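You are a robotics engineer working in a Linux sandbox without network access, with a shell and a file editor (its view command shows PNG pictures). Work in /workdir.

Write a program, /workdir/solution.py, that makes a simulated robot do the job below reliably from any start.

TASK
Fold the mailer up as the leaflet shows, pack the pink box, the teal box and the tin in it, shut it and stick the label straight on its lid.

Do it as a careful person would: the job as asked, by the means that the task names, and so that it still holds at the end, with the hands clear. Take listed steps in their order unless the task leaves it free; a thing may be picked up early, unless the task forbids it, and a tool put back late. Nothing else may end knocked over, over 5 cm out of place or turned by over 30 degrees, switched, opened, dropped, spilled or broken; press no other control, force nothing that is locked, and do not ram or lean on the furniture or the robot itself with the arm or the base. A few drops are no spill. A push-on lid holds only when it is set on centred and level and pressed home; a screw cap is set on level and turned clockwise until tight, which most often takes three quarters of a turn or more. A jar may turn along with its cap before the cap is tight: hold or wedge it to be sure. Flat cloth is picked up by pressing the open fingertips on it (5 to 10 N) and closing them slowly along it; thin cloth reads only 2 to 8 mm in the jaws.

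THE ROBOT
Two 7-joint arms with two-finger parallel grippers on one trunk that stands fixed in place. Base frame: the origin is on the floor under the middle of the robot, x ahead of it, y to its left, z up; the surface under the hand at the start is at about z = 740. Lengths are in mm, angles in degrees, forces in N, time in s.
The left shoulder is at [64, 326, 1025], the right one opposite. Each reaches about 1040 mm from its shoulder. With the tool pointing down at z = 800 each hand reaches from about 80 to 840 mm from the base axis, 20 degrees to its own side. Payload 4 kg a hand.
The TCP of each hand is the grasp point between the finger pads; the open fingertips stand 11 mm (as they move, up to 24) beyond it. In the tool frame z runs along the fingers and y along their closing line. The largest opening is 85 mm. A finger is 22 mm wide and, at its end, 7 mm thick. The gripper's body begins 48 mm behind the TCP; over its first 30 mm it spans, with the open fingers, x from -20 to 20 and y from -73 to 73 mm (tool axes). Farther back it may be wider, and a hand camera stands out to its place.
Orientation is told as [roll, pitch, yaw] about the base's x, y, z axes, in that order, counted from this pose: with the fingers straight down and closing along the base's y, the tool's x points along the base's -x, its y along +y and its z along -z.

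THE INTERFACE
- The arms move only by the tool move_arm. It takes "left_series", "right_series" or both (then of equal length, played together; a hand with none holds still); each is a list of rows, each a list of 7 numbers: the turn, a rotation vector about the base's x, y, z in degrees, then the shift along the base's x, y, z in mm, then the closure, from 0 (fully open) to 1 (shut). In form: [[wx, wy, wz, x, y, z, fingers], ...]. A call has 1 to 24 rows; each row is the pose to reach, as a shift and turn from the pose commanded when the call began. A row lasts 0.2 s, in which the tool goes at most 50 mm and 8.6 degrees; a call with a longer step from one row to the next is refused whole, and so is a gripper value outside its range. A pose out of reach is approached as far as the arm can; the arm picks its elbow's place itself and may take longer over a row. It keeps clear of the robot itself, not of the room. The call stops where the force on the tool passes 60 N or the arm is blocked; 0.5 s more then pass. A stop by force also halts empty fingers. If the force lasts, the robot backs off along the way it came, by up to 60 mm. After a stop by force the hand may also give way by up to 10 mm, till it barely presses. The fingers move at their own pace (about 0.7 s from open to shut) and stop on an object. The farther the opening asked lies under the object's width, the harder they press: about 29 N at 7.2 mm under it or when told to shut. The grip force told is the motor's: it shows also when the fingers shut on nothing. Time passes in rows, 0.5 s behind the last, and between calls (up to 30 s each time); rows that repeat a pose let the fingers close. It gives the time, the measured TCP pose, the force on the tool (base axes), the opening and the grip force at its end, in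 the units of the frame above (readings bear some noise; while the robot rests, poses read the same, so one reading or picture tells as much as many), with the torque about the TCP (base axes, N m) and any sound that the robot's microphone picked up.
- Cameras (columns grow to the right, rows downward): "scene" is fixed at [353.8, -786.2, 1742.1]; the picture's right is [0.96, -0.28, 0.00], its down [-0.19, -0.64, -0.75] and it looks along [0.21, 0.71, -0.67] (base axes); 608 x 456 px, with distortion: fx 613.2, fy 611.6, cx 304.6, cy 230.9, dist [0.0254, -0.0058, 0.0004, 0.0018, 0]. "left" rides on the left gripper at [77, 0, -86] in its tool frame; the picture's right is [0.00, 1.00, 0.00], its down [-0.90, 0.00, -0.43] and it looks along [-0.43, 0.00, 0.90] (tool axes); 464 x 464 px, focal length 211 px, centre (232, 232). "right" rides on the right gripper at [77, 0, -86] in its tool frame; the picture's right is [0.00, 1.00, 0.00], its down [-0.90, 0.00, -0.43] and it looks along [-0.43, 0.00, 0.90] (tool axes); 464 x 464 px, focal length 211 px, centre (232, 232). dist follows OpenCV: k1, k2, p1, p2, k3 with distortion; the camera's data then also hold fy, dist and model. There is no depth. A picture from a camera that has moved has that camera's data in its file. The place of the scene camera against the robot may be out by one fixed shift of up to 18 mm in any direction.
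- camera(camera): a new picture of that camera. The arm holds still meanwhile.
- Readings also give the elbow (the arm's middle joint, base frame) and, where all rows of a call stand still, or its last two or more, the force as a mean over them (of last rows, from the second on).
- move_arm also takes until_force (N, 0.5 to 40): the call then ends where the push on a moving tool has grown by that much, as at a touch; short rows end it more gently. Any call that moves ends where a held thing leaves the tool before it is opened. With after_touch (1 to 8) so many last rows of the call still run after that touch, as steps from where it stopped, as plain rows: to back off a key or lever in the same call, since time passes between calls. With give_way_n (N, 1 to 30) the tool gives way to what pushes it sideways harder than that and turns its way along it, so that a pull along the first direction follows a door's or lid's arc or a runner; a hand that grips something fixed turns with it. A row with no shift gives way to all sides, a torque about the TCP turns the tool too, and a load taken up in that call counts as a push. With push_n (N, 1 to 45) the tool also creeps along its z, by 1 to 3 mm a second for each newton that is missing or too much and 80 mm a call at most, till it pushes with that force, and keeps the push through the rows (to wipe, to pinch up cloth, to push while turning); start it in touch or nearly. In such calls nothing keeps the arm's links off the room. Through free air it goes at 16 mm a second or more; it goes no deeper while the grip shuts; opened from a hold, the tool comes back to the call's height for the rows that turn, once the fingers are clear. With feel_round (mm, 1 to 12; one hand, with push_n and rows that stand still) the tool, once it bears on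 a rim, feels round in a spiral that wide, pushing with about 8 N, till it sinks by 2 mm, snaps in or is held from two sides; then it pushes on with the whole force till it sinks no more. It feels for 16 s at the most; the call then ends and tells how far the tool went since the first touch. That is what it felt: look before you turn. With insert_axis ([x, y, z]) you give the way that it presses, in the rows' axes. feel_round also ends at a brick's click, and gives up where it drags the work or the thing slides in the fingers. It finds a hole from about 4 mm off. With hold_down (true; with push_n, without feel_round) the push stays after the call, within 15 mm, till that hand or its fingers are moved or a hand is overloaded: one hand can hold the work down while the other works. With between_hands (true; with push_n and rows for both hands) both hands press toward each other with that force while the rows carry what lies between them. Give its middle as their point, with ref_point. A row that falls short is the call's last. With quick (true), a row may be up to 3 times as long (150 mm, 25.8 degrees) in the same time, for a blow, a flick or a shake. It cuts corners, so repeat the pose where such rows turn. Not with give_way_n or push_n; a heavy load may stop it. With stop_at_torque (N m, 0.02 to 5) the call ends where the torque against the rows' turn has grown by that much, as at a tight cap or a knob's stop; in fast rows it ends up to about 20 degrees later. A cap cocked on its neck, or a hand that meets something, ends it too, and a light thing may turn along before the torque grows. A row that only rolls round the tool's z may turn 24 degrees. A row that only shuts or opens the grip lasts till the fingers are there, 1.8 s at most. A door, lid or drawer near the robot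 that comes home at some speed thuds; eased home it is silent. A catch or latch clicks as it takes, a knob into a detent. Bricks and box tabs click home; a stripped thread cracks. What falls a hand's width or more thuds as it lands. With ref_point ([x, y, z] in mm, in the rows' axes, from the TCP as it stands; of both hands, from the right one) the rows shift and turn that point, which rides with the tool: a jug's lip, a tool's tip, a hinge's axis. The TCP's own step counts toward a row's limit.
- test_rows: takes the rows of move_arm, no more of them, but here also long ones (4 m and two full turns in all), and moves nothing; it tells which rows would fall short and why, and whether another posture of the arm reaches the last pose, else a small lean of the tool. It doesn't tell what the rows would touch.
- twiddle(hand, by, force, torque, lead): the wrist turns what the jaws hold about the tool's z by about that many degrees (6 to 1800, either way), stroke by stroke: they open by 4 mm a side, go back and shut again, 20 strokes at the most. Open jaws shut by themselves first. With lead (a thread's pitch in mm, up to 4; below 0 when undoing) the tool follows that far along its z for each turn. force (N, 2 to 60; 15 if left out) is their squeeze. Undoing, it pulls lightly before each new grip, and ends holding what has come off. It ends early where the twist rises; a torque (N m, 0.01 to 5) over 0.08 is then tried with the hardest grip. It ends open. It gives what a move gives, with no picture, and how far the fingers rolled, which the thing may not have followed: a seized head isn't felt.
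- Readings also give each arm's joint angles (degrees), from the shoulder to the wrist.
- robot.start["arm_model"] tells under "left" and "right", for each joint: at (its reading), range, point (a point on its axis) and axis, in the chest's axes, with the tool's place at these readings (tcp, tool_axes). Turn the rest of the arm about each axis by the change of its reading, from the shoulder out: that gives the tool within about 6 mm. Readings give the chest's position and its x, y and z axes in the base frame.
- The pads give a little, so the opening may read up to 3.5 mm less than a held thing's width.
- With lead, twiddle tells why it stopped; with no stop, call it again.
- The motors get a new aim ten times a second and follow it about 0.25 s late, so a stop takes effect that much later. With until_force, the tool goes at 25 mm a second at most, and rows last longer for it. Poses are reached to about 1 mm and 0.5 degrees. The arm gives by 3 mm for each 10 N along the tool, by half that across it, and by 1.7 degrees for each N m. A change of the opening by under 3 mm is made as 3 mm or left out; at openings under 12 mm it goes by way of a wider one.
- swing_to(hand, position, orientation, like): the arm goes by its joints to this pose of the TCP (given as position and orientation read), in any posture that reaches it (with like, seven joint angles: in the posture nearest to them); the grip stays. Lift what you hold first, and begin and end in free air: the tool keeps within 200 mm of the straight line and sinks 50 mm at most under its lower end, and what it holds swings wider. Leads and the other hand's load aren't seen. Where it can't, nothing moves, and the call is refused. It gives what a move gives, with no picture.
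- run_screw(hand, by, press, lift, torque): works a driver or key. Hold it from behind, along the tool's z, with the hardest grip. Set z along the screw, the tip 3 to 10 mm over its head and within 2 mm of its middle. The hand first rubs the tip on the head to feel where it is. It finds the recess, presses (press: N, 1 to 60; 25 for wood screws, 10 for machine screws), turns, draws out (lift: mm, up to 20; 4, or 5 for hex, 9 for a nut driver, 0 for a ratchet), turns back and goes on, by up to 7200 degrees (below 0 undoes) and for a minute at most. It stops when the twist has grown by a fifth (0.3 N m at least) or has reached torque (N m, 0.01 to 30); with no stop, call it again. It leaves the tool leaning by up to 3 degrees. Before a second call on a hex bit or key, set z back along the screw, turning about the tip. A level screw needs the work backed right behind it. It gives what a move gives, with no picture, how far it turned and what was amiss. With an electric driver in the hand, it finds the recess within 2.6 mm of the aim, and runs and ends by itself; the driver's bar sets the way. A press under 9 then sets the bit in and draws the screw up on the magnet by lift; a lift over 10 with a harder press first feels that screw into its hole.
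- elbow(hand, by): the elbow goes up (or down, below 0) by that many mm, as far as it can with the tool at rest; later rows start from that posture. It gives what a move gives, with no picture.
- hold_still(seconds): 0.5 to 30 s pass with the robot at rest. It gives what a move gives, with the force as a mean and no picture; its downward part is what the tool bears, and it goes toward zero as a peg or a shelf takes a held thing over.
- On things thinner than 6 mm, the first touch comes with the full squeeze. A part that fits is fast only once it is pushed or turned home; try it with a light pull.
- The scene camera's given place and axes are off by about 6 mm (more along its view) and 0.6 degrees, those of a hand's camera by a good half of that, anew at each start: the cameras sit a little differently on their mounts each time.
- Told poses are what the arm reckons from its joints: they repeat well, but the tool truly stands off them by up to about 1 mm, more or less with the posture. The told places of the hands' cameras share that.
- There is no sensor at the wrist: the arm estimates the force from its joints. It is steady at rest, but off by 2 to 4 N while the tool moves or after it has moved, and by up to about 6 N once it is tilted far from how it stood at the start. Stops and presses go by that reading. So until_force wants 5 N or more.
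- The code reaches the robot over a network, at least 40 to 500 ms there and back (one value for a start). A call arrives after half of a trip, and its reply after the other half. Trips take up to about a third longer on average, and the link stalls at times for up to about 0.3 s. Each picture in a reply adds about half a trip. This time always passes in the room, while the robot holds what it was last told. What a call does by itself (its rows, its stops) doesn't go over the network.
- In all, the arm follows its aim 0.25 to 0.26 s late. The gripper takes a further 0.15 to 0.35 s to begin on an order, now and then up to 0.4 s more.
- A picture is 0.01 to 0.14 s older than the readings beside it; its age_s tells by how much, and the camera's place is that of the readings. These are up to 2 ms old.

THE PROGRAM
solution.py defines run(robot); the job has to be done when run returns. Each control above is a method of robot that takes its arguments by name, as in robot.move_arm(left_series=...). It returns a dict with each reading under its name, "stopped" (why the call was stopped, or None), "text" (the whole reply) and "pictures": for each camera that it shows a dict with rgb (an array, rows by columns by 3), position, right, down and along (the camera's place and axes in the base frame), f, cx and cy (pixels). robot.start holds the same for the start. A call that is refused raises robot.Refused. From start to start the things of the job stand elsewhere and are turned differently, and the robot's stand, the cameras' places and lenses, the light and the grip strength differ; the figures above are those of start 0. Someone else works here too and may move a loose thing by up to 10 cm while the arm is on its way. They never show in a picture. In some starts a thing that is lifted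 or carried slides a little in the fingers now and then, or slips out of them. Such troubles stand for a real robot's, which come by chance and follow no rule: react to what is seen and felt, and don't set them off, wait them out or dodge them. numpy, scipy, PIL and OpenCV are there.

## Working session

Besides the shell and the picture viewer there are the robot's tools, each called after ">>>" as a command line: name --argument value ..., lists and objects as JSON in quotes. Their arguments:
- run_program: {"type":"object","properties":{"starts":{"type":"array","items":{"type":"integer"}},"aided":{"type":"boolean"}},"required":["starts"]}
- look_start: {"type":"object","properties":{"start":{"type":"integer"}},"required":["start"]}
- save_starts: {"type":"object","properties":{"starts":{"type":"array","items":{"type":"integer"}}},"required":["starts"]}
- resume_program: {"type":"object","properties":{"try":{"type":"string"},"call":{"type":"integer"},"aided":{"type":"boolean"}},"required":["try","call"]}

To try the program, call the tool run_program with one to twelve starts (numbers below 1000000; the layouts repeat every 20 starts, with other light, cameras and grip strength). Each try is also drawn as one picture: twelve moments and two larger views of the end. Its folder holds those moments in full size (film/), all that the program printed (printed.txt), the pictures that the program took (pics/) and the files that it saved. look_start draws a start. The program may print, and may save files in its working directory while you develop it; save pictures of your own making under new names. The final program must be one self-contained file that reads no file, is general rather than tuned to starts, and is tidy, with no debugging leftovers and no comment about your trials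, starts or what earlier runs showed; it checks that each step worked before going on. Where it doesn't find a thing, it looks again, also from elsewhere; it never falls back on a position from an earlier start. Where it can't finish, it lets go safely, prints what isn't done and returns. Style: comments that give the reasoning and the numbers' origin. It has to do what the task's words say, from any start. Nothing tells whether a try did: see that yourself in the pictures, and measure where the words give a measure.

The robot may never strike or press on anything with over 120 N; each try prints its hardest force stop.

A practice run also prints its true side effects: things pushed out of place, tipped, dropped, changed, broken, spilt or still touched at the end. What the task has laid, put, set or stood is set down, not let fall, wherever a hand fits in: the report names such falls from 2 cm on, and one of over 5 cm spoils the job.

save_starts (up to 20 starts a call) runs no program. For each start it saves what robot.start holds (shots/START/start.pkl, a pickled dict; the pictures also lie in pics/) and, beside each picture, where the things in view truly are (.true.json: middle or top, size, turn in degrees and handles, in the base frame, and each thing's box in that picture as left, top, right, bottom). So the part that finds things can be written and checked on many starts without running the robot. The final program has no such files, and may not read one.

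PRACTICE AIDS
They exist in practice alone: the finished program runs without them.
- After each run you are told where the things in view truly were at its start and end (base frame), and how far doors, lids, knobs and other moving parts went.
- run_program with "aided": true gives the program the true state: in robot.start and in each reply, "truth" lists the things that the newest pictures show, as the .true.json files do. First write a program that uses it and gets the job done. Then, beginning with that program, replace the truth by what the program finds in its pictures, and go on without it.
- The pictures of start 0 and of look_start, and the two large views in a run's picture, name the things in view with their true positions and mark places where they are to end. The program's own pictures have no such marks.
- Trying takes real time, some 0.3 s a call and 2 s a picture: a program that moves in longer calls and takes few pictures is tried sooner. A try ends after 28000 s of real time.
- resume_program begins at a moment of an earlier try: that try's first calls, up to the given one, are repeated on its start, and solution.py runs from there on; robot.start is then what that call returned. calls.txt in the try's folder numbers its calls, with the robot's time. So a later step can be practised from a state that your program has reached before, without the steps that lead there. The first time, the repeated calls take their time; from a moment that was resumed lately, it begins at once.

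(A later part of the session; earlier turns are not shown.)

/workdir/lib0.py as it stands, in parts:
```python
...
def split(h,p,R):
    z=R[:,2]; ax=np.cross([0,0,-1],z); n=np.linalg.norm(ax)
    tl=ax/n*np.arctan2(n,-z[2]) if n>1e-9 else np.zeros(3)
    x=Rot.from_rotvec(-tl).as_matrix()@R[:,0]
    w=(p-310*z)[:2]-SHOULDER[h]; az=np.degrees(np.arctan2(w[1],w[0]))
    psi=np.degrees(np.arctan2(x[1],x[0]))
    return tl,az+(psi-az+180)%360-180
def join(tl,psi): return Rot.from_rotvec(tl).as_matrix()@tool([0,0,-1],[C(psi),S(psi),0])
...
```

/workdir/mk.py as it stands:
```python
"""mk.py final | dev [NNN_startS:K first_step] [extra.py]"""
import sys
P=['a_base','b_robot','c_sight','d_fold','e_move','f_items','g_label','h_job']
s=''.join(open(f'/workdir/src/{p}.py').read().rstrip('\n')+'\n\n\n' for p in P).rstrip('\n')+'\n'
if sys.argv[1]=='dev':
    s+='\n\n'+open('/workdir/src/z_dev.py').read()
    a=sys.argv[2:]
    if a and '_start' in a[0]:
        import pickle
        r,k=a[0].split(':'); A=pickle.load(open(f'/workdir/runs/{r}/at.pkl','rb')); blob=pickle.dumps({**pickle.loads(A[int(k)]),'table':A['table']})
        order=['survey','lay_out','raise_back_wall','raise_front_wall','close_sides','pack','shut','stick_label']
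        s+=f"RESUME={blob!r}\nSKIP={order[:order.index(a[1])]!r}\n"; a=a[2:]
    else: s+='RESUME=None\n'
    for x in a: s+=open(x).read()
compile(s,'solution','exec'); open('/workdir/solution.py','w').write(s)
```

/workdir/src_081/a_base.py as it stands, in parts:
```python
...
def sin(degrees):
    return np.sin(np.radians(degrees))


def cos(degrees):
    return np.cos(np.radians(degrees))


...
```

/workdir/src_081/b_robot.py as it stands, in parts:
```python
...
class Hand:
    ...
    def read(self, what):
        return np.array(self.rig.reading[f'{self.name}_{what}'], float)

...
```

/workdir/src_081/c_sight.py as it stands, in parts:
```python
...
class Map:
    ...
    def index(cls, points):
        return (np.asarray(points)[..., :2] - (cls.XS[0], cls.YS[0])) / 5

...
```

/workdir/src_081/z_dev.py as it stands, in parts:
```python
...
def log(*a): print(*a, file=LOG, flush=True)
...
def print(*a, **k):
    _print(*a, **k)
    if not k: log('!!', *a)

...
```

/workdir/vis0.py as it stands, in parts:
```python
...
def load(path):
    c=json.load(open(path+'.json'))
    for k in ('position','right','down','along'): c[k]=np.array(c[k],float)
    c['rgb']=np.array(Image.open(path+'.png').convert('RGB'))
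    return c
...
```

```bash
cd /workdir; cat runs/082*/log.txt; cat > t25.py <<'E'
import pickle,glob,re,sys,numpy as np
for r in sorted(glob.glob(f'runs/{sys.argv[1]}*')):
    J=pickle.load(open(r+'/joints.pkl','rb')); L=open(r+'/log.txt').read()
    g=re.findall(r'LabelGrip\((.*)\)',L)[0].replace('corner=','').replace('skew=','').replace('camera=','')
    m=re.findall(r'  label #\d+ (\S+)',L[L.index('== stick_label'):])[0]; yaw=np.radians(float(m.split(',')[2]))
    R=np.array([[np.cos(yaw),-np.sin(yaw),0],[np.sin(yaw),np.cos(yaw),0],[0,0,1]])
    out=[];hold=0;on=False
    for n,name,tag,j,p,kw in J:
        if tag!='move the label': continue
        rs=kw.get('right_series')
        if rs and 'until_force' in kw: break
        if name=='hold_still': hold+=kw['seconds']; out[-1]+='h'
        elif rs and len(rs)==1 and np.linalg.norm(rs[0][3:6])<5 and rs[0][6]>0.99: out.append(','.join(f'{v:.0f}' for v in np.array(p[1][2])@R))
    print(r[5:],g,'hold',hold,' '.join(out) if len(sys.argv)>2 else '')
E
python3 t25.py 082 v
```

```text
== stick_label () #0 t=770
move the label #0
  label #2 603,-409,-75 err -1.2,1.6,0.3
  label grip right LabelGrip(corner=1, skew=0, camera=1)
   in hand [-0.7 -1.4  0. ] 0.2 0.85 ('true', array([ 1.,  1., 77.]), 0)
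   swing right #39
  look #42 t=863 q=0.95 578,40,-87 err -1.1,0.9,-0.3  l=82(92)
  on lid 580,20,-89 err -1.2,1.8,-0.2 tilt 1 (array([19.2,  1. ,  0. ]), np.float64(-1.9))
  look #50 t=887 q=0.91 579,41,-87 err -0.0,0.8,-0.2  l=82(92)
  on lid 582,21,-89 err -2.1,1.3,0.2 tilt 3 (array([19.5, -0.1,  0. ]), np.float64(-1.6))
!! The mailer is folded, packed, shut and labelled.
end 51 891.1
082_start114 1, 0, 1 hold 12 1,-2,-2 1,-3,-4h 4,-3,-6h 1,1,-1 -0,2,-1 0,0,-1 0,1,-2 1,1,-1 1,2,-2 1,1,-3h 2,1,-1 1,1,-0
```

```bash
cd /workdir; grep -n "== stick_label" runs/075_start103/log.txt runs/075_start111/log.txt runs/074_start108/log.txt; python3 mk.py dev 075_start103:290 stick_label
```

```text
runs/075_start103/log.txt:111:== stick_label () #290 t=790
runs/075_start111/log.txt:110:== stick_label () #288 t=782
runs/074_start108/log.txt:112:== stick_label () #290 t=810
```

>>> resume_program --try "075_start103" --call 290 --aided true

```text
start 103: the program ran to its end; ended at 937 s after 56 calls; force stops 0; side effects: none; picture: runs/083_start103/film.png
truly, at the start (base frame, mm): mailer middle [622.0, -17.0, 741.0], turned -62.0 degrees; pink box middle [637.0, 343.0, 752.0], turned -137.0 degrees; mailer inside top [625.0, -16.0, 743.0], turned -62.0 degrees; teal box middle [595.0, 221.0, 752.0], turned 83.0 degrees; tin middle [772.0, 206.0, 750.0], turned -139.0 degrees; label middle [684.0, -298.0, 816.0], turned -76.0 degrees; mailer left inner wall middle [539.0, 135.0, 741.0], turned to 0.0 degrees (shut 90.0, open 0.0); mailer left wall top middle [552.0, 111.0, 741.0], turned to -0.0 degrees (shut 90.0, open 0.0); clear hood middle [633.0, 585.0, 768.0], turned -90.0 degrees; mailer left back ear middle [633.0, 115.0, 741.0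], turned to 0.0 degrees (shut 90.0, open 0.0); mailer left outer wall middle [566.0, 86.0, 741.0], turned to -0.0 degrees (shut 90.0, open 0.0); mailer front wall middle [557.0, -52.0, 741.0], turned to 0.0 degrees (shut 90.0, open 0.0); mailer right front ear middle [610.0, -150.0, 741.0], turned to -0.0 degrees (shut 90.0, open 0.0); mailer left lid wing middle [704.0, 140.0, 741.0], turned to 0.0 degrees (shut 90.0, open 0.0); rose gold name plate middle [783.0, 512.0, 760.0], turned -90.0 degrees; mailer left front ear middle [505.0, 46.0, 741.0], turned to -0.0 degrees (shut 90.0, open 0.0)
truly, at the end (base frame, mm): mailer middle [586.0, 76.0, 741.0], turned -87.0 degrees; mailer inside top [590.0, 76.0, 743.0], turned -87.0 degrees; label middle [588.0, 57.0, 790.0], turned -87.0 degrees; mailer left wall top middle [581.0, 166.0, 790.0], turned to 91.2 degrees (shut 90.0, open 0.0); mailer left outer wall middle [581.0, 169.0, 766.0], turned to 89.4 degrees (shut 90.0, open 0.0); mailer left inner wall middle [582.0, 162.0, 767.0], turned to 87.9 degrees (shut 90.0, open 0.0); label feeder middle [735.0, -285.0, 777.0], turned -76.0 degrees; clear hood middle [633.0, 585.0, 768.0], turned -90.0 degrees; mailer lid middle [586.0, 76.0, 788.0], turned to 91.5 degrees (shut 90.0, open 0.0); mailer front wall middle [536.0, 74.0, 766.0], turned to 89.2 degrees (shut 90.0, open 0.0); mailer tuck flap middle [539.0, 74.0, 765.0], turned to 88.0 degrees (shut 90.0, open 0.0); mailer back wall middle [634.0, 78.0, 766.0], turned to 91.3 degrees (shut 90.0, open 0.0); mailer right wall top middle [590.0, -14.0, 790.0], turned to 91.6 degrees (shut 90.0, open 0.0); rose gold name plate middle [783.0, 512.0, 760.0], turned -90.0 degrees
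truly, parts that move: mailer left inner wall turns from 90 (shut) to 0 (open) degrees: 0 at the start, 0 to 87.9 on the way, 87.9 at the end; mailer left wall top turns from 90 (shut) to 0 (open) degrees: -0 at the start, -0 to 91.3 on the way, 91.2 at the end; mailer left back ear turns from 90 (shut) to 0 (open) degrees: 0 at the start, 0 to 0 on the way, 0 at the end; mailer left outer wall turns from 90 (shut) to 0 (open) degrees: -0 at the start, -0 to 89.4 on the way, 89.4 at the end; mailer front wall turns from 90 (shut) to 0 (open) degrees: 0 at the start, 0 to 89.4 on the way, 89.2 at the end; mailer right front ear turns from 90 (shut) to 0 (open) degrees: -0 at the start, -0 to -0 on the way, -0 at the end; mailer left lid wing turns from 90 (shut) to 0 (open) degrees: 0 at the start, 0 to 97.1 on the way, 97.1 at the end; mailer left front ear turns from 90 (shut) to 0 (open) degrees: -0 at the start, -0 to -0 on the way, -0 at the end
The mailer is folded, packed, shut and labelled.
```

```bash
cd /workdir; python3 t25.py 083 v; python3 mk.py dev 075_start111:288 stick_label
```

```text
083_start103 -1, 30, 1 hold 20 -1,-3,-1 -0,-4,-4h -2,-5,-4h -3,-5,-4h -1,-4,-5h 1,-4,-6h -0,1,-0 -0,-0,-0 -1,-0,-0 -1,-1,0 -2,-1,0 -2,-2,1 -2,-1,0
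```

>>> resume_program --try "075_start111" --call 288 --aided true

```text
start 111: the program ran to its end; ended at 920 s after 56 calls; force stops 0; side effects: none; picture: runs/084_start111/film.png
truly, at the start (base frame, mm): mailer middle [609.0, 4.0, 741.0], turned 141.0 degrees; pink box middle [760.0, 379.0, 752.0], turned -128.0 degrees; mailer inside top [607.0, 0.0, 743.0], turned 141.0 degrees; teal box middle [728.0, 299.0, 752.0], turned -11.0 degrees; tin middle [627.0, 429.0, 750.0], turned -160.0 degrees; label middle [641.0, -356.0, 816.0], turned -55.0 degrees; mailer lid middle [517.0, -110.0, 741.0], turned to -0.0 degrees (shut 90.0, open 0.0); mailer tuck flap middle [473.0, -163.0, 741.0], turned to -0.0 degrees (shut 90.0, open 0.0); mailer left lid wing middle [593.0, -173.0, 741.0], turned to 0.0 degrees (shut 90.0, open 0.0); mailer back wall middle [563.0, -54.0, 741.0], turned to -0.0 degrees (shut 90.0, open 0.0); mailer right lid wing middle [439.0, -48.0, 741.0], turned to 0.0 degrees (shut 90.0, open 0.0); mailer left back ear middle [650.0, -123.0, 741.0], turned to 0.0 degrees (shut 90.0, open 0.0); mailer right back ear middle [478.0, 18.0, 741.0], turned to 0.0 degrees (shut 90.0, open 0.0); mailer left outer wall middle [701.0, -71.0, 741.0], turned to -0.0 degrees (shut 90.0, open 0.0); mailer right inner wall middle [476.0, 113.0, 741.0], turned to 0.0 degrees (shut 90.0, open 0.0); mailer left wall top middle [722.0, -89.0, 741.0], turned to 0.0 degrees (shut 90.0, open 0.0)
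truly, at the end (base frame, mm): mailer middle [586.0, 46.0, 741.0], turned -84.0 degrees; mailer inside top [590.0, 47.0, 743.0], turned -84.0 degrees; label middle [591.0, 28.0, 790.0], turned -83.0 degrees; label feeder middle [684.0, -326.0, 777.0], turned -55.0 degrees; mailer left wall top middle [577.0, 136.0, 790.0], turned to 93.5 degrees (shut 90.0, open 0.0); clear hood middle [533.0, 585.0, 768.0], turned -90.0 degrees; mailer left outer wall middle [577.0, 139.0, 766.0], turned to 89.4 degrees (shut 90.0, open 0.0); mailer left inner wall middle [577.0, 132.0, 766.0], turned to 85.6 degrees (shut 90.0, open 0.0); rose gold name plate middle [683.0, 512.0, 760.0], turned -90.0 degrees; white gold name plate middle [683.0, 560.0, 760.0], turned -90.0 degrees; slotted strip middle [683.0, 560.0, 747.0], turned -90.0 degrees; mailer lid middle [587.0, 46.0, 788.0], turned to 91.5 degrees (shut 90.0, open 0.0); mailer right wall top middle [596.0, -44.0, 791.0], turned to 89.7 degrees (shut 90.0, open 0.0); mailer front wall middle [537.0, 41.0, 766.0], turned to 89.3 degrees (shut 90.0, open 0.0); mailer tuck flap middle [540.0, 41.0, 765.0], turned to 88.0 degrees (shut 90.0, open 0.0); yellow gold name plate middle [683.0, 608.0, 760.0], turned -90.0 degrees
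truly, parts that move: mailer lid turns from 90 (shut) to 0 (open) degrees: -0 at the start, -0 to 91.5 on the way, 91.5 at the end; mailer tuck flap turns from 90 (shut) to 0 (open) degrees: -0 at the start, -0 to 88.1 on the way, 88 at the end; mailer left lid wing turns from 90 (shut) to 0 (open) degrees: 0 at the start, 0 to 96.8 on the way, 96.8 at the end; mailer back wall turns from 90 (shut) to 0 (open) degrees: -0 at the start, -0 to 91.3 on the way, 91.3 at the end; mailer right lid wing turns from 90 (shut) to 0 (open) degrees: 0 at the start, 0 to 97.3 on the way, 97.3 at the end; mailer left back ear turns from 90 (shut) to 0 (open) degrees: 0 at the start, 0 to 0 on the way, 0 at the end; mailer right back ear turns from 90 (shut) to 0 (open) degrees: 0 at the start, 0 to 0 on the way, 0 at the end; mailer left outer wall turns from 90 (shut) to 0 (open) degrees: -0 at the start, -0 to 89.4 on the way, 89.4 at the end
The mailer is folded, packed, shut and labelled.
```

```bash
cd /workdir; python3 t25.py 084 v; cat src/c_sight.py
```

```text
084_start111 1, 0, 1 hold 24 -2,-1,-1 -2,-2,-4h 0,-2,-6h 1,-2,-6h -2,-3,-5h -3,-3,-5h -2,-3,-7h -2,0,0 -2,1,1 -2,0,0 -2,-0,1 -2,-1,0 -2,-1,-0 -1,0,-1
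# --------------------------------------------------------------------------- seeing
#
# A colour is (ln R/G, ln B/G) less that of the table in the same picture, which takes
# out shadows and each camera's cast. The values are medians over the things' faces.

MAT = vec(-0.16, -0.18)     # the table's own colour, to within 0.05
COLOURS = {'table': (0, 0), 'card': (0.31, -0.12), 'grey': (0.16, 0.16),
           'pink box': (0.50, 0.18), 'teal box': (-0.55, 0.14), 'tin': (0.26, -0.66)}
ITEMS = ('pink box', 'teal box', 'tin')
ZOOM = 2                    # pictures are enlarged so that outlines fall between pixels


class View:
    """A hand camera's picture, sorted into colours, and its geometry."""

    def __init__(self, picture, hand):
        self.hand, self.position = hand, np.array(picture['position'], float)
        self.axes = np.array([picture[axis] for axis in ('right', 'down', 'along')], float)
        self.f = picture['f'] * ZOOM
        self.centre = vec(picture['cx'], picture['cy']) * ZOOM - 0.5
        rgb = cv2.resize(np.float32(picture['rgb']), None, fx=ZOOM, fy=ZOOM)
        rgb = cv2.GaussianBlur(rgb, (0, 0), 1.0) + 1
        self.size = rgb.shape[:2]
        lit, colour = rgb.max(axis=2) > 35, np.log(rgb[..., ::2] / rgb[..., 1:2])
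        table, level = MAT, 130.0
        for radius in (0.16, 0.1, 0.07):
            near = lit & (np.linalg.norm(colour - table, axis=2) < radius)
            if near.sum() > 10000:
                table, level = np.median(colour[near], axis=0), np.median(rgb[..., 1][near])
        offs = np.array([np.linalg.norm(colour - np.float32(table + c), axis=2)
                         for c in COLOURS.values()])
        nearest = cv2.medianBlur(np.uint8(np.where(lit & (offs.min(axis=0) < 0.3),
                                                   offs.argmin(axis=0), 255)), 3)
        masks = self.masks = {name: nearest == i for i, name in enumerate(COLOURS)}
        # Against the table's brightness the floor has under 0.5, card 1.3, the tin 1.6, the label 1.85.
        light, colour = rgb[..., 1] / level, colour - np.float32(table)
        masks['around'] = masks['table'] | masks['teal box']    # the blue floor is in here too
        top = np.uint8(~(masks['teal box'] & (light > 0.55)))   # its sides are as dark as the floor
        masks['teal box'] &= cv2.distanceTransform(cv2.dilate(top, np.ones((5, 5))), cv2.DIST_L2, 3) < 40
        glare = masks['card'] & (light > 1.45) & (colour[..., 1] < -0.21)
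        masks['tin'] |= glare
        masks['card'] &= ~glare
        # Pink blurs into the table's green by way of grey; that fringe is shared out between them.
        fringe = masks['grey'] & (cv2.dilate(np.uint8(masks['pink box']), np.ones((9, 9))) > 0)
        masks['pink box'] |= fringe & (colour[..., 0] > COLOURS['pink box'][0] / 2)
        masks['ground'] = masks['table'] | masks['card'] | fringe & ~masks['pink box']
        # Glass tints the table by 0.09.
        tint = np.linalg.norm(cv2.GaussianBlur(colour, (0, 0), 2), axis=2)
        masks['bare'] = (tint < 0.06) & (light > 0.4)
        white = np.uint8(masks['grey'] & (light > 1.1))
        outlines = cv2.findContours(white, cv2.RETR_EXTERNAL, cv2.CHAIN_APPROX_SIMPLE)[0]
        masks['label'] = cv2.drawContours(white, outlines, -1, 1, cv2.FILLED) > 0   # print and all
        masks['not label'] = ~masks['label']
        masks['feeder'] = masks['grey'] & (light < 1)
        self.distances = {}

    def camera(self, mount=None):
        mount = self.hand.mount if mount is None else mount
        return self.position + mount[:3] @ self.axes, spin(mount[3:]) @ self.axes

    def project(self, points, mount=None):
        position, axes = self.camera(mount)
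        local = (points - position) @ axes.T
        return local[..., :2] / np.maximum(local[..., 2:], 1) * self.f + self.centre

    def on_level(self, pixels, height):
        """Where the pixels' rays come down to that height over the table."""
        position, axes = self.camera()
        rays = (np.asarray(pixels, float) - self.centre) / self.f @ axes[:2] + axes[2]
        return position + rays * (TABLE + height - position[2]) / np.minimum(rays[..., 2:], -1e-3)

    def sample(self, image, pixels, beyond=0):
        """The image at these pixels, interpolated."""
        return map_coordinates(image, pixels.T[::-1], np.float32, order=1, cval=beyond).T

    def distance(self, colour):
        """For every pixel, how far it is to the nearest one of that colour."""
        if colour not in self.distances:
            self.distances[colour] = np.minimum(99, cv2.distanceTransform(
                np.uint8(~self.masks[colour]), cv2.DIST_L2, cv2.DIST_MASK_PRECISE))
        return self.distances[colour]

    def draw(self, solids, shrink=1):
        """The silhouette of convex solids."""
        canvas = np.zeros([n // shrink for n in self.size], np.uint8)
        for solid in solids:
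            pixels = np.clip(self.project(solid) / shrink, -4000, 4000)
            cv2.fillConvexPoly(canvas, cv2.convexHull(np.int32(pixels * 16)), 1, shift=4)
        return canvas

    def outline(self, solids):
        """Points along the silhouette, each as two corners' numbers and a share between them."""
        marks, first = [], 0
        for solid in solids:
            pixels = np.clip(self.project(solid), -4000, 4000)
            hull = cv2.convexHull(np.float32(pixels), returnPoints=False).ravel()
            for a, b in zip(hull, np.roll(hull, -1)):
                edge = pixels[b] - pixels[a]
                length = max(np.linalg.norm(edge), 1e-6)
                n = int(min(length / 5, 60))
                marks += [(first + a, first + b, t,
                           *(pixels[a] + t * edge + vec(edge[1], -edge[0]) * 4 / length))
                          for t in (np.arange(n) + 0.5) / max(n, 1)]
            first += len(solid)
        marks = np.array(marks).reshape(-1, 5)
        marks = marks[self.sample(self.draw(solids), marks[:, 3:], beyond=1) == 0]
        return marks[:, 0].astype(int), marks[:, 1].astype(int), marks[:, 2:3]


def prism(outline, low, high):
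    return np.array([(x, y, z) for z in (low, high) for x, y in outline], float)


def mirrored(*points):
    return [(sign * x, y) for x, y in points for sign in (1, -1)]


def mailer_panels():
    """Each panel's parent, a point on its crease, its way out from it, and its corners when flat."""
    panels = {'front': (None, (0, -49.5), -Y, mirrored((90, -49.5), (90, -97.5))),
              'back': (None, (0, 49.5), Y, mirrored((90, 49.5), (90, 98.6))),
              'lid': ('back', (0, 98.6), Y, mirrored((82, 98.6), (82, 194.1))),
              'tuck': ('lid', (0, 194.1), Y,
                       mirrored((77, 194.1), (76, 220), (71.5, 228.6), (63.7, 234.4), (55, 236)))}
    ear = ((90, 52), (130, 52), (134, 56), (134, 80.5), (109, 94.4), (90, 96))
    wing = ((82, 101.5), (92, 104.7), (102.7, 113.3), (112, 125.5), (121, 142.5), (120.5, 173.3),
            (82, 187))
    for side in (LEFT, RIGHT):
        def flap(parent, *corners):
            return parent, (side * corners[0][0], 0), side * X, [(side * x, y) for x, y in corners]

        def strip(parent, x0, y0, x1, y1):
            return flap(parent, (x0, y0), (x0, -y0), (x1, y1), (x1, -y1))

        panels['ear', side, FRONT] = flap('front', *[(x, -y) for x, y in ear])
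        panels['ear', side, BACK] = flap('back', *ear)
        panels['wing', side] = flap('lid', *wing)
        panels['outer', side] = strip(None, 93.4, 51, 142.4, 51)
        panels['top', side] = strip(('outer', side), 142.4, 47, 149.3, 46)
        panels['inner', side] = strip(('top', side), 149.3, 46, 195, 43)
    return {name: (parent, vec(*pivot, 1.5), np.cross(outward, Z), prism(corners, 0, 3))
            for name, (parent, pivot, outward, corners) in panels.items()}


PANELS = mailer_panels()
FLOOR = prism(mirrored((93.4, -49.5), (93.4, 49.5)), 0, 3)


def frame_of(state):
    return Frame.on_table(state['x'], state['y'], state['yaw'])


def mailer_solids(state):
    frames = {None: frame_of(state)}
    solids = [frames[None].at(FLOOR)]
    for name, (parent, pivot, axis, corners) in PANELS.items():
        frames[name] = frames[parent].hinged(pivot, axis * state[name])
        solids.append(frames[name].at(corners))
    return solids


def rigid(corners):
    """A thing that lies `z` over the table or, if it has `tipped` over, stands there on its edge."""
    on_edge = corners[:, (0, 2, 1)] - (0, corners[:, 2].mean(), corners[:, 1].min())
    return lambda state: [frame_of(state).at(on_edge if state['tipped'] else corners) + Z * state['z']]


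# `halo` is how far blur spreads the colour past the true edge, in pixels.
Shape = namedtuple('Shape', 'solids colour background halo')
CUBOID = prism(mirrored((21, -21), (21, 21)), 0, 24)
DRUM = prism([(22 * cos(a), 22 * sin(a)) for a in range(0, 360, 20)], 0, 21)
SHEET = prism(mirrored((38, -30), (38, 30)), 0, 0.1)
MAILER = Shape(mailer_solids, 'card', 'around', 1.7)
LABEL = Shape(rigid(SHEET), 'label', 'not label', 0)
SHAPES = {name: Shape(rigid(DRUM if name == 'tin' else CUBOID), name, 'ground', 0) for name in ITEMS}
POSE_DOUBT = {'x': 20, 'y': 20, 'yaw': 10}


def search(shape, views, state, choices, loyalty=0.4):
    """For one choice ({name: values}) after the other, take the values whose silhouette covers the
    most of the thing's colour and the least background. Where the pictures don't tell, the state stays."""
    votes = [(view.masks[shape.colour].astype(np.float32) - view.masks[shape.background])[::4, ::4]
             for view in views]

    def score(change):
        solids = shape.solids({**state, **change})
        return (sum((view.draw(solids, 4) * vote).sum() for view, vote in zip(views, votes))
                - loyalty * sum(abs(value - state[name]) for name, value in change.items()))

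    for choice in choices:
        changes = [dict(zip(choice, values)) for values in product(*choice.values())]
        state = {**state, **max([{}, *changes], key=score)}
    return state


def fit(shape, views, state, doubt, calibrate=()):
    """Gauss-Newton fit of the silhouette to the colour's edges, heeding far edges less and less.

    `doubt` tells which values may change, and by about how much. The cameras of the hands in
    `calibrate` are fitted along. Returns the state, and the share of its outline in plain
    sight that lies on an edge.
    """
    n = len(doubt)
    prior = np.r_[[state[name] for name in doubt], np.zeros(6 * len(calibrate))]
    spread = np.r_[list(doubt.values()), [3.5, 3.5, 3.5, 0.35, 0.35, 0.35] * len(calibrate)]
    steps = np.minimum(spread / 10, 0.3)

    def pixels(values, marks):
        corners = np.vstack(shape.solids({**state, **dict(zip(doubt, values))}))
        mounts = dict(zip(calibrate, values[n:].reshape(-1, 6)))
        return [view.project(corners[a] * (1 - t) + corners[b] * t, mounts.get(view.hand))
                for view, (a, b, t) in zip(views, marks)]

    def distances(places):
        return [np.concatenate([view.sample(view.distance(colour), uv, beyond=99)
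                                for view, uv in zip(views, places)])
                for colour in (shape.colour, shape.background)]

    values = prior.copy()
    for reach in (24, 24, 16, 12, 8, 6, 4, 4, 4):   # pixels
        solids = shape.solids({**state, **dict(zip(doubt, values))})
        marks = [view.outline(solids) for view in views]
        inside, outside = distances(pixels(values, marks))
        slopes = np.array([np.subtract(*distances(pixels(values + step, marks))) - (inside - outside)
                           for step in np.diag(steps)]).T / steps
        # Neighbouring points err alike, so each counts as if it were good to 6 pixels only.
        weights = np.maximum(0, 1 - ((inside + outside) / (1.5 * reach)) ** 2) ** 2 / 6 ** 2
        normal = slopes.T * weights @ slopes + np.diag(spread ** -2)
        values -= np.linalg.solve(normal, slopes.T * weights @ (inside - outside + shape.halo)
                                  + (values - prior) / spread ** 2)
        for hand, mount in zip(calibrate, values[n:].reshape(-1, 6)):
            hand.mount = mount.copy()
    plain = np.minimum(inside, outside) < 2
    return ({**state, **dict(zip(doubt, values))},
            (inside + outside < 4)[plain].sum() / (plain.sum() + 5))


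def locate(views, guess, worked):
    """The mailer's state and the fit's quality; the creases that were `worked` may stand anywhere."""
    creases = [{name: np.arange(min(0, guess[name] - 10), 111, 10)} for name in worked]
    doubt = {**POSE_DOUBT, **{name: 15 if name in worked else 2 for name in PANELS}}
    turn = 180 if guess['back'] < 45 else 60    # a drag that fails may leave the blank any way round
    anywhere = {'x': guess['x'] + np.arange(-125, 126, 25), 'y': guess['y'] + np.arange(-125, 126, 25),
                'yaw': guess['yaw'] + np.arange(-turn, turn + 1, 15)}
    for coarse in ([], [anywhere]):     # near where it was; failing that, wherever it was moved
        state = search(MAILER, views, guess, coarse, 0.1)
        places = [{name: state[name] + np.linspace(-span, span, 17)}
                  for name, span in (('x', 16), ('y', 16), ('yaw', 8))]
        state, quality = fit(MAILER, views, search(MAILER, views, state, places + creases), doubt)
        if quality > 0.6:
            break
    return state, quality


def sightings(shape, views, z, tipped=False):
    """States in which a rigid thing, `z` over the table, may be: the likeliest first."""
    found, blank = [], {'x': 0, 'y': 0, 'yaw': SQUARE, 'z': z, 'tipped': tipped}
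    height = shape.solids(blank)[0][:, 2].mean() - TABLE
    for view in views:
        _, _, stats, middles = cv2.connectedComponentsWithStats(np.uint8(view.masks[shape.colour]))
        for area, middle in zip(stats[1:, cv2.CC_STAT_AREA], middles[1:]):
            x, y, _ = view.on_level(middle, height)
            if area < 150 or not Map.covers(x, y):
                continue
            state = {**blank, 'x': x, 'y': y}
            if not 0.5 < area / max(1, view.draw(shape.solids(state)).sum()) < 1.7:
                continue
            if not any(np.hypot(x - other['x'], y - other['y']) < 15 for other, _ in found):
                state = search(shape, views, state, [{'yaw': SQUARE + np.arange(-80, 90, 10)}], 0)
                found.append(fit(shape, views, state, POSE_DOUBT))
    return [state for state, quality in sorted(found, key=lambda f: -f[1]) if quality > 0.45]


class Map:
    """The table from above, in cells of 5 mm: its front edge, and how far it is to any obstacle."""
    XS, YS = np.arange(150, 1100, 5.0), np.arange(-650, 650, 5.0)
    CELLS = np.stack(np.meshgrid(XS, YS, [TABLE], indexing='ij'), axis=-1).reshape(-1, 3)

    @classmethod
    def covers(cls, x, y):
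        return cls.XS[0] < x < cls.XS[-1] and cls.YS[0] < y < cls.YS[-1]

    @classmethod
    def seen(cls, views, colour):
        """In how many views each cell has that colour."""
        return sum(view.sample(np.uint8(view.masks[colour]), view.project(cls.CELLS))
                   for view in views).reshape(len(cls.XS), -1)

    @classmethod
    def index(cls, points):
        return (np.asarray(points)[..., :2] - (cls.XS[0], cls.YS[0])) / 5

    @classmethod
    def distance(cls, solids):
        """For every cell, how far it is from what the solids cover."""
        canvas = np.zeros((len(cls.XS), len(cls.YS)), np.uint8)
        for solid in solids:
            cv2.fillConvexPoly(canvas, cv2.convexHull(np.int32(cls.index(solid)[:, ::-1] * 16)), 1, shift=4)
        return np.minimum(999, cv2.distanceTransform(1 - canvas, cv2.DIST_L2, 5)) * 5

    @classmethod
    def read(cls, field, points):
        return map_coordinates(field, np.moveaxis(cls.index(points), -1, 0), order=1, mode='nearest')

    @classmethod
    def away(cls, solids, items):
        """How far the items' middles are from what the solids cover."""
        return cls.read(cls.distance(solids), [(item['x'], item['y']) for item in items])

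    @classmethod
    def blank(cls, views):
        """Roughly where the flat blank lies: its shape is tried everywhere, at every 5 degrees."""
        votes = np.float32(np.sign(cls.seen(views, 'card') - cls.seen(views, 'table')))
        best = (-np.inf, None)
        for yaw in range(0, 360, 5):
            state = {'x': cls.XS[55], 'y': cls.YS[55], 'yaw': yaw, **dict.fromkeys(PANELS, 0.0)}
            scores = cv2.filter2D(votes, -1, np.float32(cls.distance(mailer_solids(state))[:111, :111] == 0),
                                  borderType=cv2.BORDER_CONSTANT)
            i, j = np.unravel_index(scores.argmax(), scores.shape)
            best = max(best, (scores[i, j], {**state, 'x': cls.XS[i], 'y': cls.YS[j]}), key=lambda b: b[0])
        return best[1]

    def __init__(self, views, movable):
        """Free is what any view shows bare, and what the `movable` solids stand on or hide."""
        bare = self.seen(views, 'bare') > np.maximum(0.5, 0.5 * self.seen(views, 'table'))
        bare = cv2.morphologyEx(np.uint8(bare), cv2.MORPH_OPEN, np.ones((3, 3)))
        _, parts, stats, _ = cv2.connectedComponentsWithStats(bare | (self.distance(movable) <= 22))
        top = parts == 1 + stats[1:, cv2.CC_STAT_AREA].argmax()
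        # The front edge is the line at which most columns begin, less 12 mm of metal trim.
        fronts = self.XS[(top & bare).argmax(axis=0)[((top & bare).sum(axis=0) > 20) & (np.abs(self.YS) < 400)]]
        self.edge = np.median(max((fronts[np.abs(fronts - x) < 12] for x in self.XS), key=len)) - 12
        free = top | (self.XS < self.edge + 25)[:, None]
        free = np.uint8(cv2.morphologyEx(np.uint8(free), cv2.MORPH_CLOSE, np.ones((3, 3))))
        self.field = 5 * (cv2.distanceTransform(free, cv2.DIST_L2, 5)
                          - cv2.distanceTransform(1 - free, cv2.DIST_L2, 5))

    def clearance(self, points):
        return self.read(self.field, points)
```

```bash
cd /workdir; cat src/d_fold.py
```

```text
# ------------------------------------------------------------ working on the card
#
# A crease springs back to about 0.6 of the angle it was bent to, so every wall and flap
# is bent far past its place. The blank weighs next to nothing: while one hand bends, the
# other holds. The arm gives about 0.4 mm for each newton, so a pose that lies 5 mm inside
# the card presses on it with 10 to 15 N.

def viewpoint(box, side, heading):
    """Above one end of the box, the box in the part of the picture that the fingers leave free."""
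    p = box.at((side * 130, -45, 255))
    camera = vec(cos(heading), sin(heading), 0)
    fingers = unit(box.at((0, 10, 20)) - 45 * camera - p)
    return Pose(p, spin(lean_and_heading(tool(fingers, camera))[0]) @ upright(heading), 60)


def check_grip(hand, low, high, what):
    if not low <= hand.gap <= high:
        raise Trouble(f'the {hand.name} hand missed {what} (its jaws read {hand.gap:.1f} mm)')


class Ear(namedtuple('Ear', 'box side wall camera', defaults=[1])):
    """Poses for work on an ear, the only edge of the flat blank that is easy to get hold of."""

    def holding(self, z, x=45, y=-20):
        """For the other hand, on the floor panel."""
        return self.box.tip((-self.side * x, y, 4.5 + z), leaning(-self.side, 8, 0, -self.side * X))

    def at_end(self, out, z):
        R = leaning(self.side, 7, 0, self.camera * self.wall * Y)
        return self.box.pad((self.side * (133 + out), self.wall * 69, z), R, 51, self.side * X)

    def lifting(self, bite=5):
        """The pad presses into the 43 mm long ear's end and takes it along by friction."""
        def at(angle):
            return self.at_end((43 - bite) * cos(angle) - 43, (43 - bite) * sin(angle) + min(3, 0.3 * angle))

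        return [self.at_end(8, 8), self.at_end(7, 0), at(0), *sweep(at, 0, 80, step=5), self.at_end(-30, 58)]

    def flattening(self):
        """The shut fingertips' edge takes a raised ear down again, 30 mm from its crease."""
        def at(angle):
            return self.box.tip((self.side * (83 + 30 * cos(angle)), self.wall * 69, 3 + 30 * sin(angle)),
                                leaning(self.side, 0, 0, self.camera * self.wall * Y))

        return [*[at(70).raised(35)] * 4, *sweep(at, 70, -6, step=10), *[at(-6)] * 8, at(0).raised(60)]

    def pinch(self, wall_angle, ear_angle=0, gap=0, slant=68, out=0, sink=0):
        along = vec(0, self.wall * cos(wall_angle), sin(wall_angle))
        across = self.side * X * cos(ear_angle) + np.cross(self.wall * X, along) * sin(ear_angle)
        point = vec(self.side * (90 + out), self.wall * 49.5, 1.5 - sink) + 17 * across + 21 * along
        return self.box.tip(point, pinching(along, across, slant, self.camera), gap)


def take_ear(hand, ear, flat, slant, then=()):
    """Pinch an ear upright, lifting it first if it is `flat`. The other hand stays on the floor panel."""
    holder = hand.rig.hands[-hand.side]
    around, shut = ear.pinch(0, 80, 76, slant, out=4), ear.pinch(0, 80, 0, slant)
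    holder.reach([ear.holding(10), ear.holding(70)])
    holder.go(ear.holding(-9), step=6)
    for bite in (5, 7.5) if flat else (0,):     # the second try allows for a fit that is 2 mm out
        if flat:
            lift = ear.lifting(bite)
            regrip = hand.arm.hop(lift[-1], around, 70, back=35)
            hand.reach([*lift, *regrip, *then])
            hand.go(*lift[1:3], step=3)
            hand.go(*lift[3:], step=10)
            hand.go(*regrip)
        else:
            hand.reach([around, *then], back=35)
        hand.go(*[shut] * 5)
        if hand.gap > 1.6:
            break
    check_grip(hand, 1.6, 4.6, 'the ear')


def bend_wall(rig, box, wall, flat):
    """Bend the front or back wall up by its left ear."""
    left, right, ear = rig.hands[LEFT], rig.hands[RIGHT], Ear(box, LEFT, wall)
    # The ear is straightened as the wall rises, which keeps the wrist off the table.
    rise = sweep(ear.pinch, (0, 80), (5, 65), (35, 45), (65, 20), (85, 0))
    over = sweep(lambda angle: ear.pinch(angle, sink=1), 85, 124)
    loose = ear.pinch(72, gap=17)
    leave = sweep(ear.pinch, 124, 72) + [loose] * 4 + [loose.backed(60).raised(10)]
    take_ear(left, ear, flat, 68, rise + over + leave)
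    left.go(*rise)
    right.go(ear.holding(70), ear.holding(120, 215, -35))
    left.go(*over, *over[-1:] * 8, *leave, step=15)


def crease_wall(rig, box, wall, standing):
    """Lay a wall that stands at an angle over onto the floor panel, so that it stays upright."""
    left, right = rig.hands[LEFT], rig.hands[RIGHT]
    start = min(standing - 10, 75)

    def face(angle, radius, off):
        return (wall * (49.5 + radius * cos(angle) + 1.5 * sin(angle) + off),
                1.5 + radius * sin(angle) - 1.5 * cos(angle))

    if wall == BACK:
        def hold(z):
            return box.tip((-162, 0, 5.3 + z), leaning(LEFT, 12, 0, -X))

        def push(angle, x=-30, radius=43, out=8, back=8, off=0):
            return box.tip((x, *face(angle, radius, off)), leaning(RIGHT, out, -back, Y), spot=-11 * X)

        # The lid stands on this wall: sweep it over by its top first, then slide down to the wall.
        swept = ([push(start, 40, 172, 35, 0, off=25)]
                 + sweep(lambda angle: push(angle, 40, 172, 35, 0), start, 130, step=5)
                 + sweep(push, (130, 40, 172, 35, 0), (132, -30, 43, 8, 8), step=10))
        clear = push(80, 40, 120, 35, 0, off=40)
        back, press = 0, 15
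    else:
        def hold(z):
            return box.tip((-35, 18, 5 + z), leaning(LEFT, 20, 12))

        def push(angle, off=0):
            return box.tip((45, *face(angle, 42, off + 7)), leaning(RIGHT, 8, 12, X)).raised(1)

        swept = [push(start, off=25)] + sweep(push, start, 132, step=5)
        clear = push(80, off=40).raised(40)
        back, press = 70, 13

    def flatten(angle):
        return push(angle).raised(-np.interp(angle, (100, 124, 132, 150, 161), (1, 2, 3, 9, 12)))

    down, up = sweep(flatten, 132, 163, step=3), sweep(flatten, 163, 100, step=4) + [clear]
    left.reach([hold(10), hold(10).backed(back)], back=back)
    left.go(hold(-press), step=6)
    right.reach(swept + down + up)
    right.go(*swept, *down)
    rig.pause(6)    # the crease creeps under load
    right.go(*up, step=15)
    left.go(hold(10).backed(80))


def wall_grip(box, side, z, gap=0):
    return box.tip((side * 35, -49.5, z), leaning(side, 12, 0, side * X), gap)


def take_front_wall(rig, box, side, then=()):
    """Pinch the front wall low down: that fixes the box and can carry it."""
    hand = rig.hands[side]
    hand.reach([wall_grip(box, side, 70, 30), wall_grip(box, side, 16, 30), *then])
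    hand.go(wall_grip(box, side, 16, 30), *[wall_grip(box, side, 16)] * 5, step=15)
    check_grip(hand, 1.6, 4.6, 'the front wall')
    return hand


def leave_front_wall(hand, box):
    side = hand.side
    hand.go(wall_grip(box, side, 16), *[wall_grip(box, side, 16, 26)] * 4, wall_grip(box, side, 100, 26),
            step=20)


def ear_push(box, side, wall, angle, radius=None, off=0):
    """The shut fingertips behind an ear; the edge of theirs that bears changes as the ear turns."""
    if radius is None:
        radius = np.interp(angle, (0, 70, 90, 110, 150), (30, 33, 27, 25, 32))
    x = 95.4 + radius * cos(angle) + 1.5 * sin(angle)
    inward = radius * sin(angle) - 1.5 * cos(angle) - off + np.interp(angle, (70, 110), (-11, 11))
    front = np.interp(angle, (0, 80), (0, 18)) if wall == BACK else 0   # keeps the hand off the lid
    return box.tip((side * x, wall * (49.5 - inward), 13), leaning(side, 40, front))


def fold_ears(rig, box, side):
    hand = rig.hands[side]
    for wall in (BACK, FRONT):
        def push(angle):
            return ear_push(box, side, wall, angle)

        behind = ear_push(box, side, wall, 0, 26, 38)
        inward, outward = sweep(push, 0, 152, step=8), sweep(push, 152, 55, step=10)
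        hand.reach([behind, *inward], CLEAR if wall == BACK else 90, back=70)
        hand.go(push(0), *inward, step=10)
        rig.pause(3)
        hand.go(*outward, outward[-1].backed(80), step=20)


def scoop_side(rig, box, side, held):
    """Tip the box, gripped when it lay at `held`, so that a finger gets under the side flap; raise that."""
    hand, holder = rig.hands[side], rig.hands[-side]

    def tipped(angle):
        return wall_grip(held.hinged(vec(0, 51, 0), -angle * X), -side, 15)

    def finger(out, z):
        return box.pad((side * (93.5 + out), -32, z), leaning(side, 40, 0), 51, side * X)

    def lifting(angle):
        return finger(86 * cos(angle), 7 + 86 * sin(angle) - 6 * min(1, angle / 45))

    holder.go(*sweep(tipped, 0, 12, step=3))
    hand.reach([finger(112, 20), lifting(88)], 90)
    hand.go(finger(112, 7), finger(86, 7), *sweep(lifting, 0, 20, step=5), step=6)
    holder.go(*sweep(tipped, 12, 0, step=3), wall_grip(held, -side, 12))
    hand.go(*sweep(lifting, 20, 88, step=5), finger(20, 90), finger(50, 130), step=12)


def rolling(box, side, x, z, out, gap=58):
    return box.pad((side * x, -2, z + 1), leaning(side, out, 5), gap, -side * X)


def roll_side(rig, box, side, curled):
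    """Roll the side flap over the ears, squeeze it into a double wall and press its tab home."""
    hand = rig.hands[side]

    def keys(*rows):
        return [rolling(box, side, *row) for row in rows]

    def astride(z, gap):
        return box.tip((side * 91.5, -2, z), leaning(side, 0, 5), gap)

    def on_top(z):
        return box.tip((side * 90, 0, z), leaning(side, 0, 6))

    if curled:  # from an earlier roll: the outer finger has to stand it up before the inner one bears
        up = keys((90, 66, 25, 70), (36, 70, 25, 70), (58, 62, 25, 44))
        over = keys((57, 48, 12, 42), (60, 24, 0, 38))
    else:       # the inner finger leads the flap's end up, over and down; the outer one arrives outside
        up = keys((200, 46, 25), *[(99.7 + 92 * cos(a) + 1.5 * sin(a), 92 * sin(a) - 1.5 * cos(a) - 1.5, 25)
                                   for a in (33, 42, 52, 62, 72, 82, 90)], (80, 88, 25), (64, 77, 25))
        over = keys((57, 67, 22), (57, 56, 18), (58, 46, 12), (60, 36, 6), (61, 23, 0))
    hand.reach(up + over, 130)
    hand.go(*up[1:], step=8)
    hand.go(*over, *[astride(22, 38)] * 3, step=6, turn=4)
    # The tab scrapes over the floor on its last 15 mm: a low grip that lifts a little eases it.
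    # Sinking again leads the tab into its slot, and a push on the wall's top clicks it home.
    clicks = rig.clicks
    for lift in (3, 6, 3):
        hand.go(*[astride(12, 32)] * 3, *[astride(12, 20)] * 2, *[astride(12 + lift, 0)] * 7, step=25)
        if 12 < hand.gap < 25:
            continue
        check_grip(hand, 7, 12, 'the inner wall')   # outer wall, ears and inner wall are 3 mm each
        hand.go(*[astride(7, 0)] * 4, *[astride(9, 34)] * 5, astride(90, 34), *[on_top(90)] * 4, on_top(60))
        hand.go(*[on_top(42)] * 3, step=3)
        hand.go(on_top(90), *[astride(90, 34)] * 3)
        if rig.clicks > clicks:
            return
    raise Trouble('its tab did not click home')


def bend_wings(rig, box):
    """Pinch both wings of the upright lid and swing them in, one hand holding for the other."""
    def on_wing(side, angle, gap=0):
        along = vec(side * cos(angle), -sin(angle), 0)
        return box.tip(vec(side * 82, 50.5, 106) + 20 * along, pinching(along, Z, 55, -1), gap)

    def swung(side, *angles):
        return sweep(lambda angle: on_wing(side, angle), *angles)

    for side, hand in rig.hands.items():
        hand.reach([on_wing(side, 0, 34), *swung(side, 0, 132, 68)], back=50)
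    rig.together(lambda side: [on_wing(side, 0)] * 5)
    for hand in rig.hands.values():
        check_grip(hand, 1.6, 4.6, 'a wing')
    for side in (RIGHT, LEFT):
        rig.hands[side].go(*swung(side, 0, 132), *[on_wing(side, 132)] * 8, *swung(side, 132, 68))
    rig.together(lambda side: [on_wing(side, 68, 17)] * 4 + [on_wing(side, 68, 17).backed(70)])


def crease_wings(rig, box):
    """Slide the jaws over lid and wing and squeeze the wing flat: then it rests past square."""
    def astride(side, x, gap, behind=54.5, z=104):
        return box.tip((side * x, behind - gap / 2, z), leaning(side, 35, 0, side * X), gap)

    for side, hand in rig.hands.items():
        hand.reach([astride(side, 130, 28), astride(side, 68, 28)], back=40)
    rig.together(lambda side: [astride(side, 68, 28)], step=6)
    rig.together(lambda side: [astride(side, 68, 20)] * 3 + [astride(side, 68, 13, 53)] * 3
                 + [astride(side, 68, 8, 52).opened(3)] * 13)
    rig.together(lambda side: [astride(side, 68, 16)] * 3 + [astride(side, 68, 28)] * 3
                 + [astride(side, 130, 28)], step=8)
    rig.together(lambda side: [astride(side, 175, 28, z=170)])


def on_side_wall(box, z):
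    return box.tip((-97.5, 0, 50 + z), leaning(LEFT, 20, 0, -X), 66)


def hold_side_wall(rig, box):
    """The left hand presses on the top of its side wall, outside of the lid's way."""
    hand = rig.hands[LEFT]
    hand.reach([on_side_wall(box, 8)], back=60)
    hand.go(*[on_side_wall(box, -15)] * 3, step=4)


def leave_side_wall(rig, box):
    rig.hands[LEFT].go(on_side_wall(box, 5), on_side_wall(box, 5).backed(90))


def bend_tuck(rig, box):
    """Bend the tuck flap only so far that it keeps the spring that later holds the lid down."""
    hand = rig.hands[RIGHT]

    def on_tuck(angle, gap=0):
        along = vec(0, -sin(angle), cos(angle))
        return box.tip(vec(15, 51.5, 146) + 20 * along, pinching(along, X, 40, -1), gap)

    bend, unbend = sweep(on_tuck, 0, 100, step=5), sweep(on_tuck, 100, 48)
    hold_side_wall(rig, box)
    hand.reach([on_tuck(0, 34), *bend, *unbend], 250, back=50)
    hand.go(*[on_tuck(0)] * 5)
    check_grip(hand, 1.6, 4.6, 'the tuck flap')
    hand.go(*bend, *bend[-1:] * 10, *unbend, *[on_tuck(48, 17)] * 4, on_tuck(48, 17).backed(60))
    leave_side_wall(rig, box)


def shut_lid(rig, box, bent, tucked):
    """Hold lid and tuck flap in a V between the jaws and lead the flap in behind the front wall."""
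    hand = rig.hands[RIGHT]
    slope = 88.5 if bent < 8 else 90 - bent     # a lid that has been down before stays half shut

    def on_lid(angle, along, off):
        return vec(49.5 - along * cos(angle) + off * sin(angle), 50.6 + along * sin(angle) + off * cos(angle))

    def on_flap(angle, flap, along):
        return on_lid(angle, 95.5 + along * cos(flap) + 1.5 * sin(flap), 1.5 * cos(flap) - along * sin(flap))

    def jaws(y, z, pitch, gap=24, finger=-1):
        toward = finger * vec(0, sin(pitch), cos(pitch))
        return box.pad((20, y, z), leaning(RIGHT, 12, 90 - pitch, X), gap, toward, ahead=2.3)

    def vee(angle):
        """The lower pad bears on the flap, which is bent to 130 degrees, 26 mm from its crease."""
        return *on_flap(angle, 130, 26), angle + np.interp(angle, (15, 45, 88.5), (35, 25, 0)), 24

    def on_top(angle, pitch=80, gap=46, off=1.5):
        return jaws(*on_lid(angle, 69.5, off), pitch, gap, 1)

    if bent < 25:
        keys = [(*on_lid(slope, along, off), slope, 24) for along, off in ((145, -15), (100, -16))]
    else:   # pressed from above, such a lid would give before its flap: gather that in by its end
        y, z = on_flap(slope, tucked, 42)
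        keys = [(y - 8, z + 50, 90, 85), (y - 8, z - 9, 90, 85), (y, z - 9, 90, 78),
                (*on_flap(slope, slope + 45, 42) - (0, 8), 85, 66)]
    down = [jaws(*keys[0]), *sweep(jaws, *keys, vee(slope), step=5)]
    swing = sweep(lambda angle: jaws(*vee(angle)), slope, 15, step=4)
    # With the flap's end behind the wall, the lower finger steps out and the upper one presses on.
    let_in = sweep(on_top, (15, 50, 24), (13, 80, 46), step=5)
    hold_side_wall(rig, box)
    hand.reach(down + swing + let_in, 250)
    hand.go(*down)
    hand.go(*swing)
    hand.go(*let_in)
    hand.go(on_top(6), *[on_top(0, off=-1)] * 3, *[on_top(0, off=-6)] * 8, on_top(10), step=3)
    hand.go(on_top(0, off=90))
    leave_side_wall(rig, box)
```

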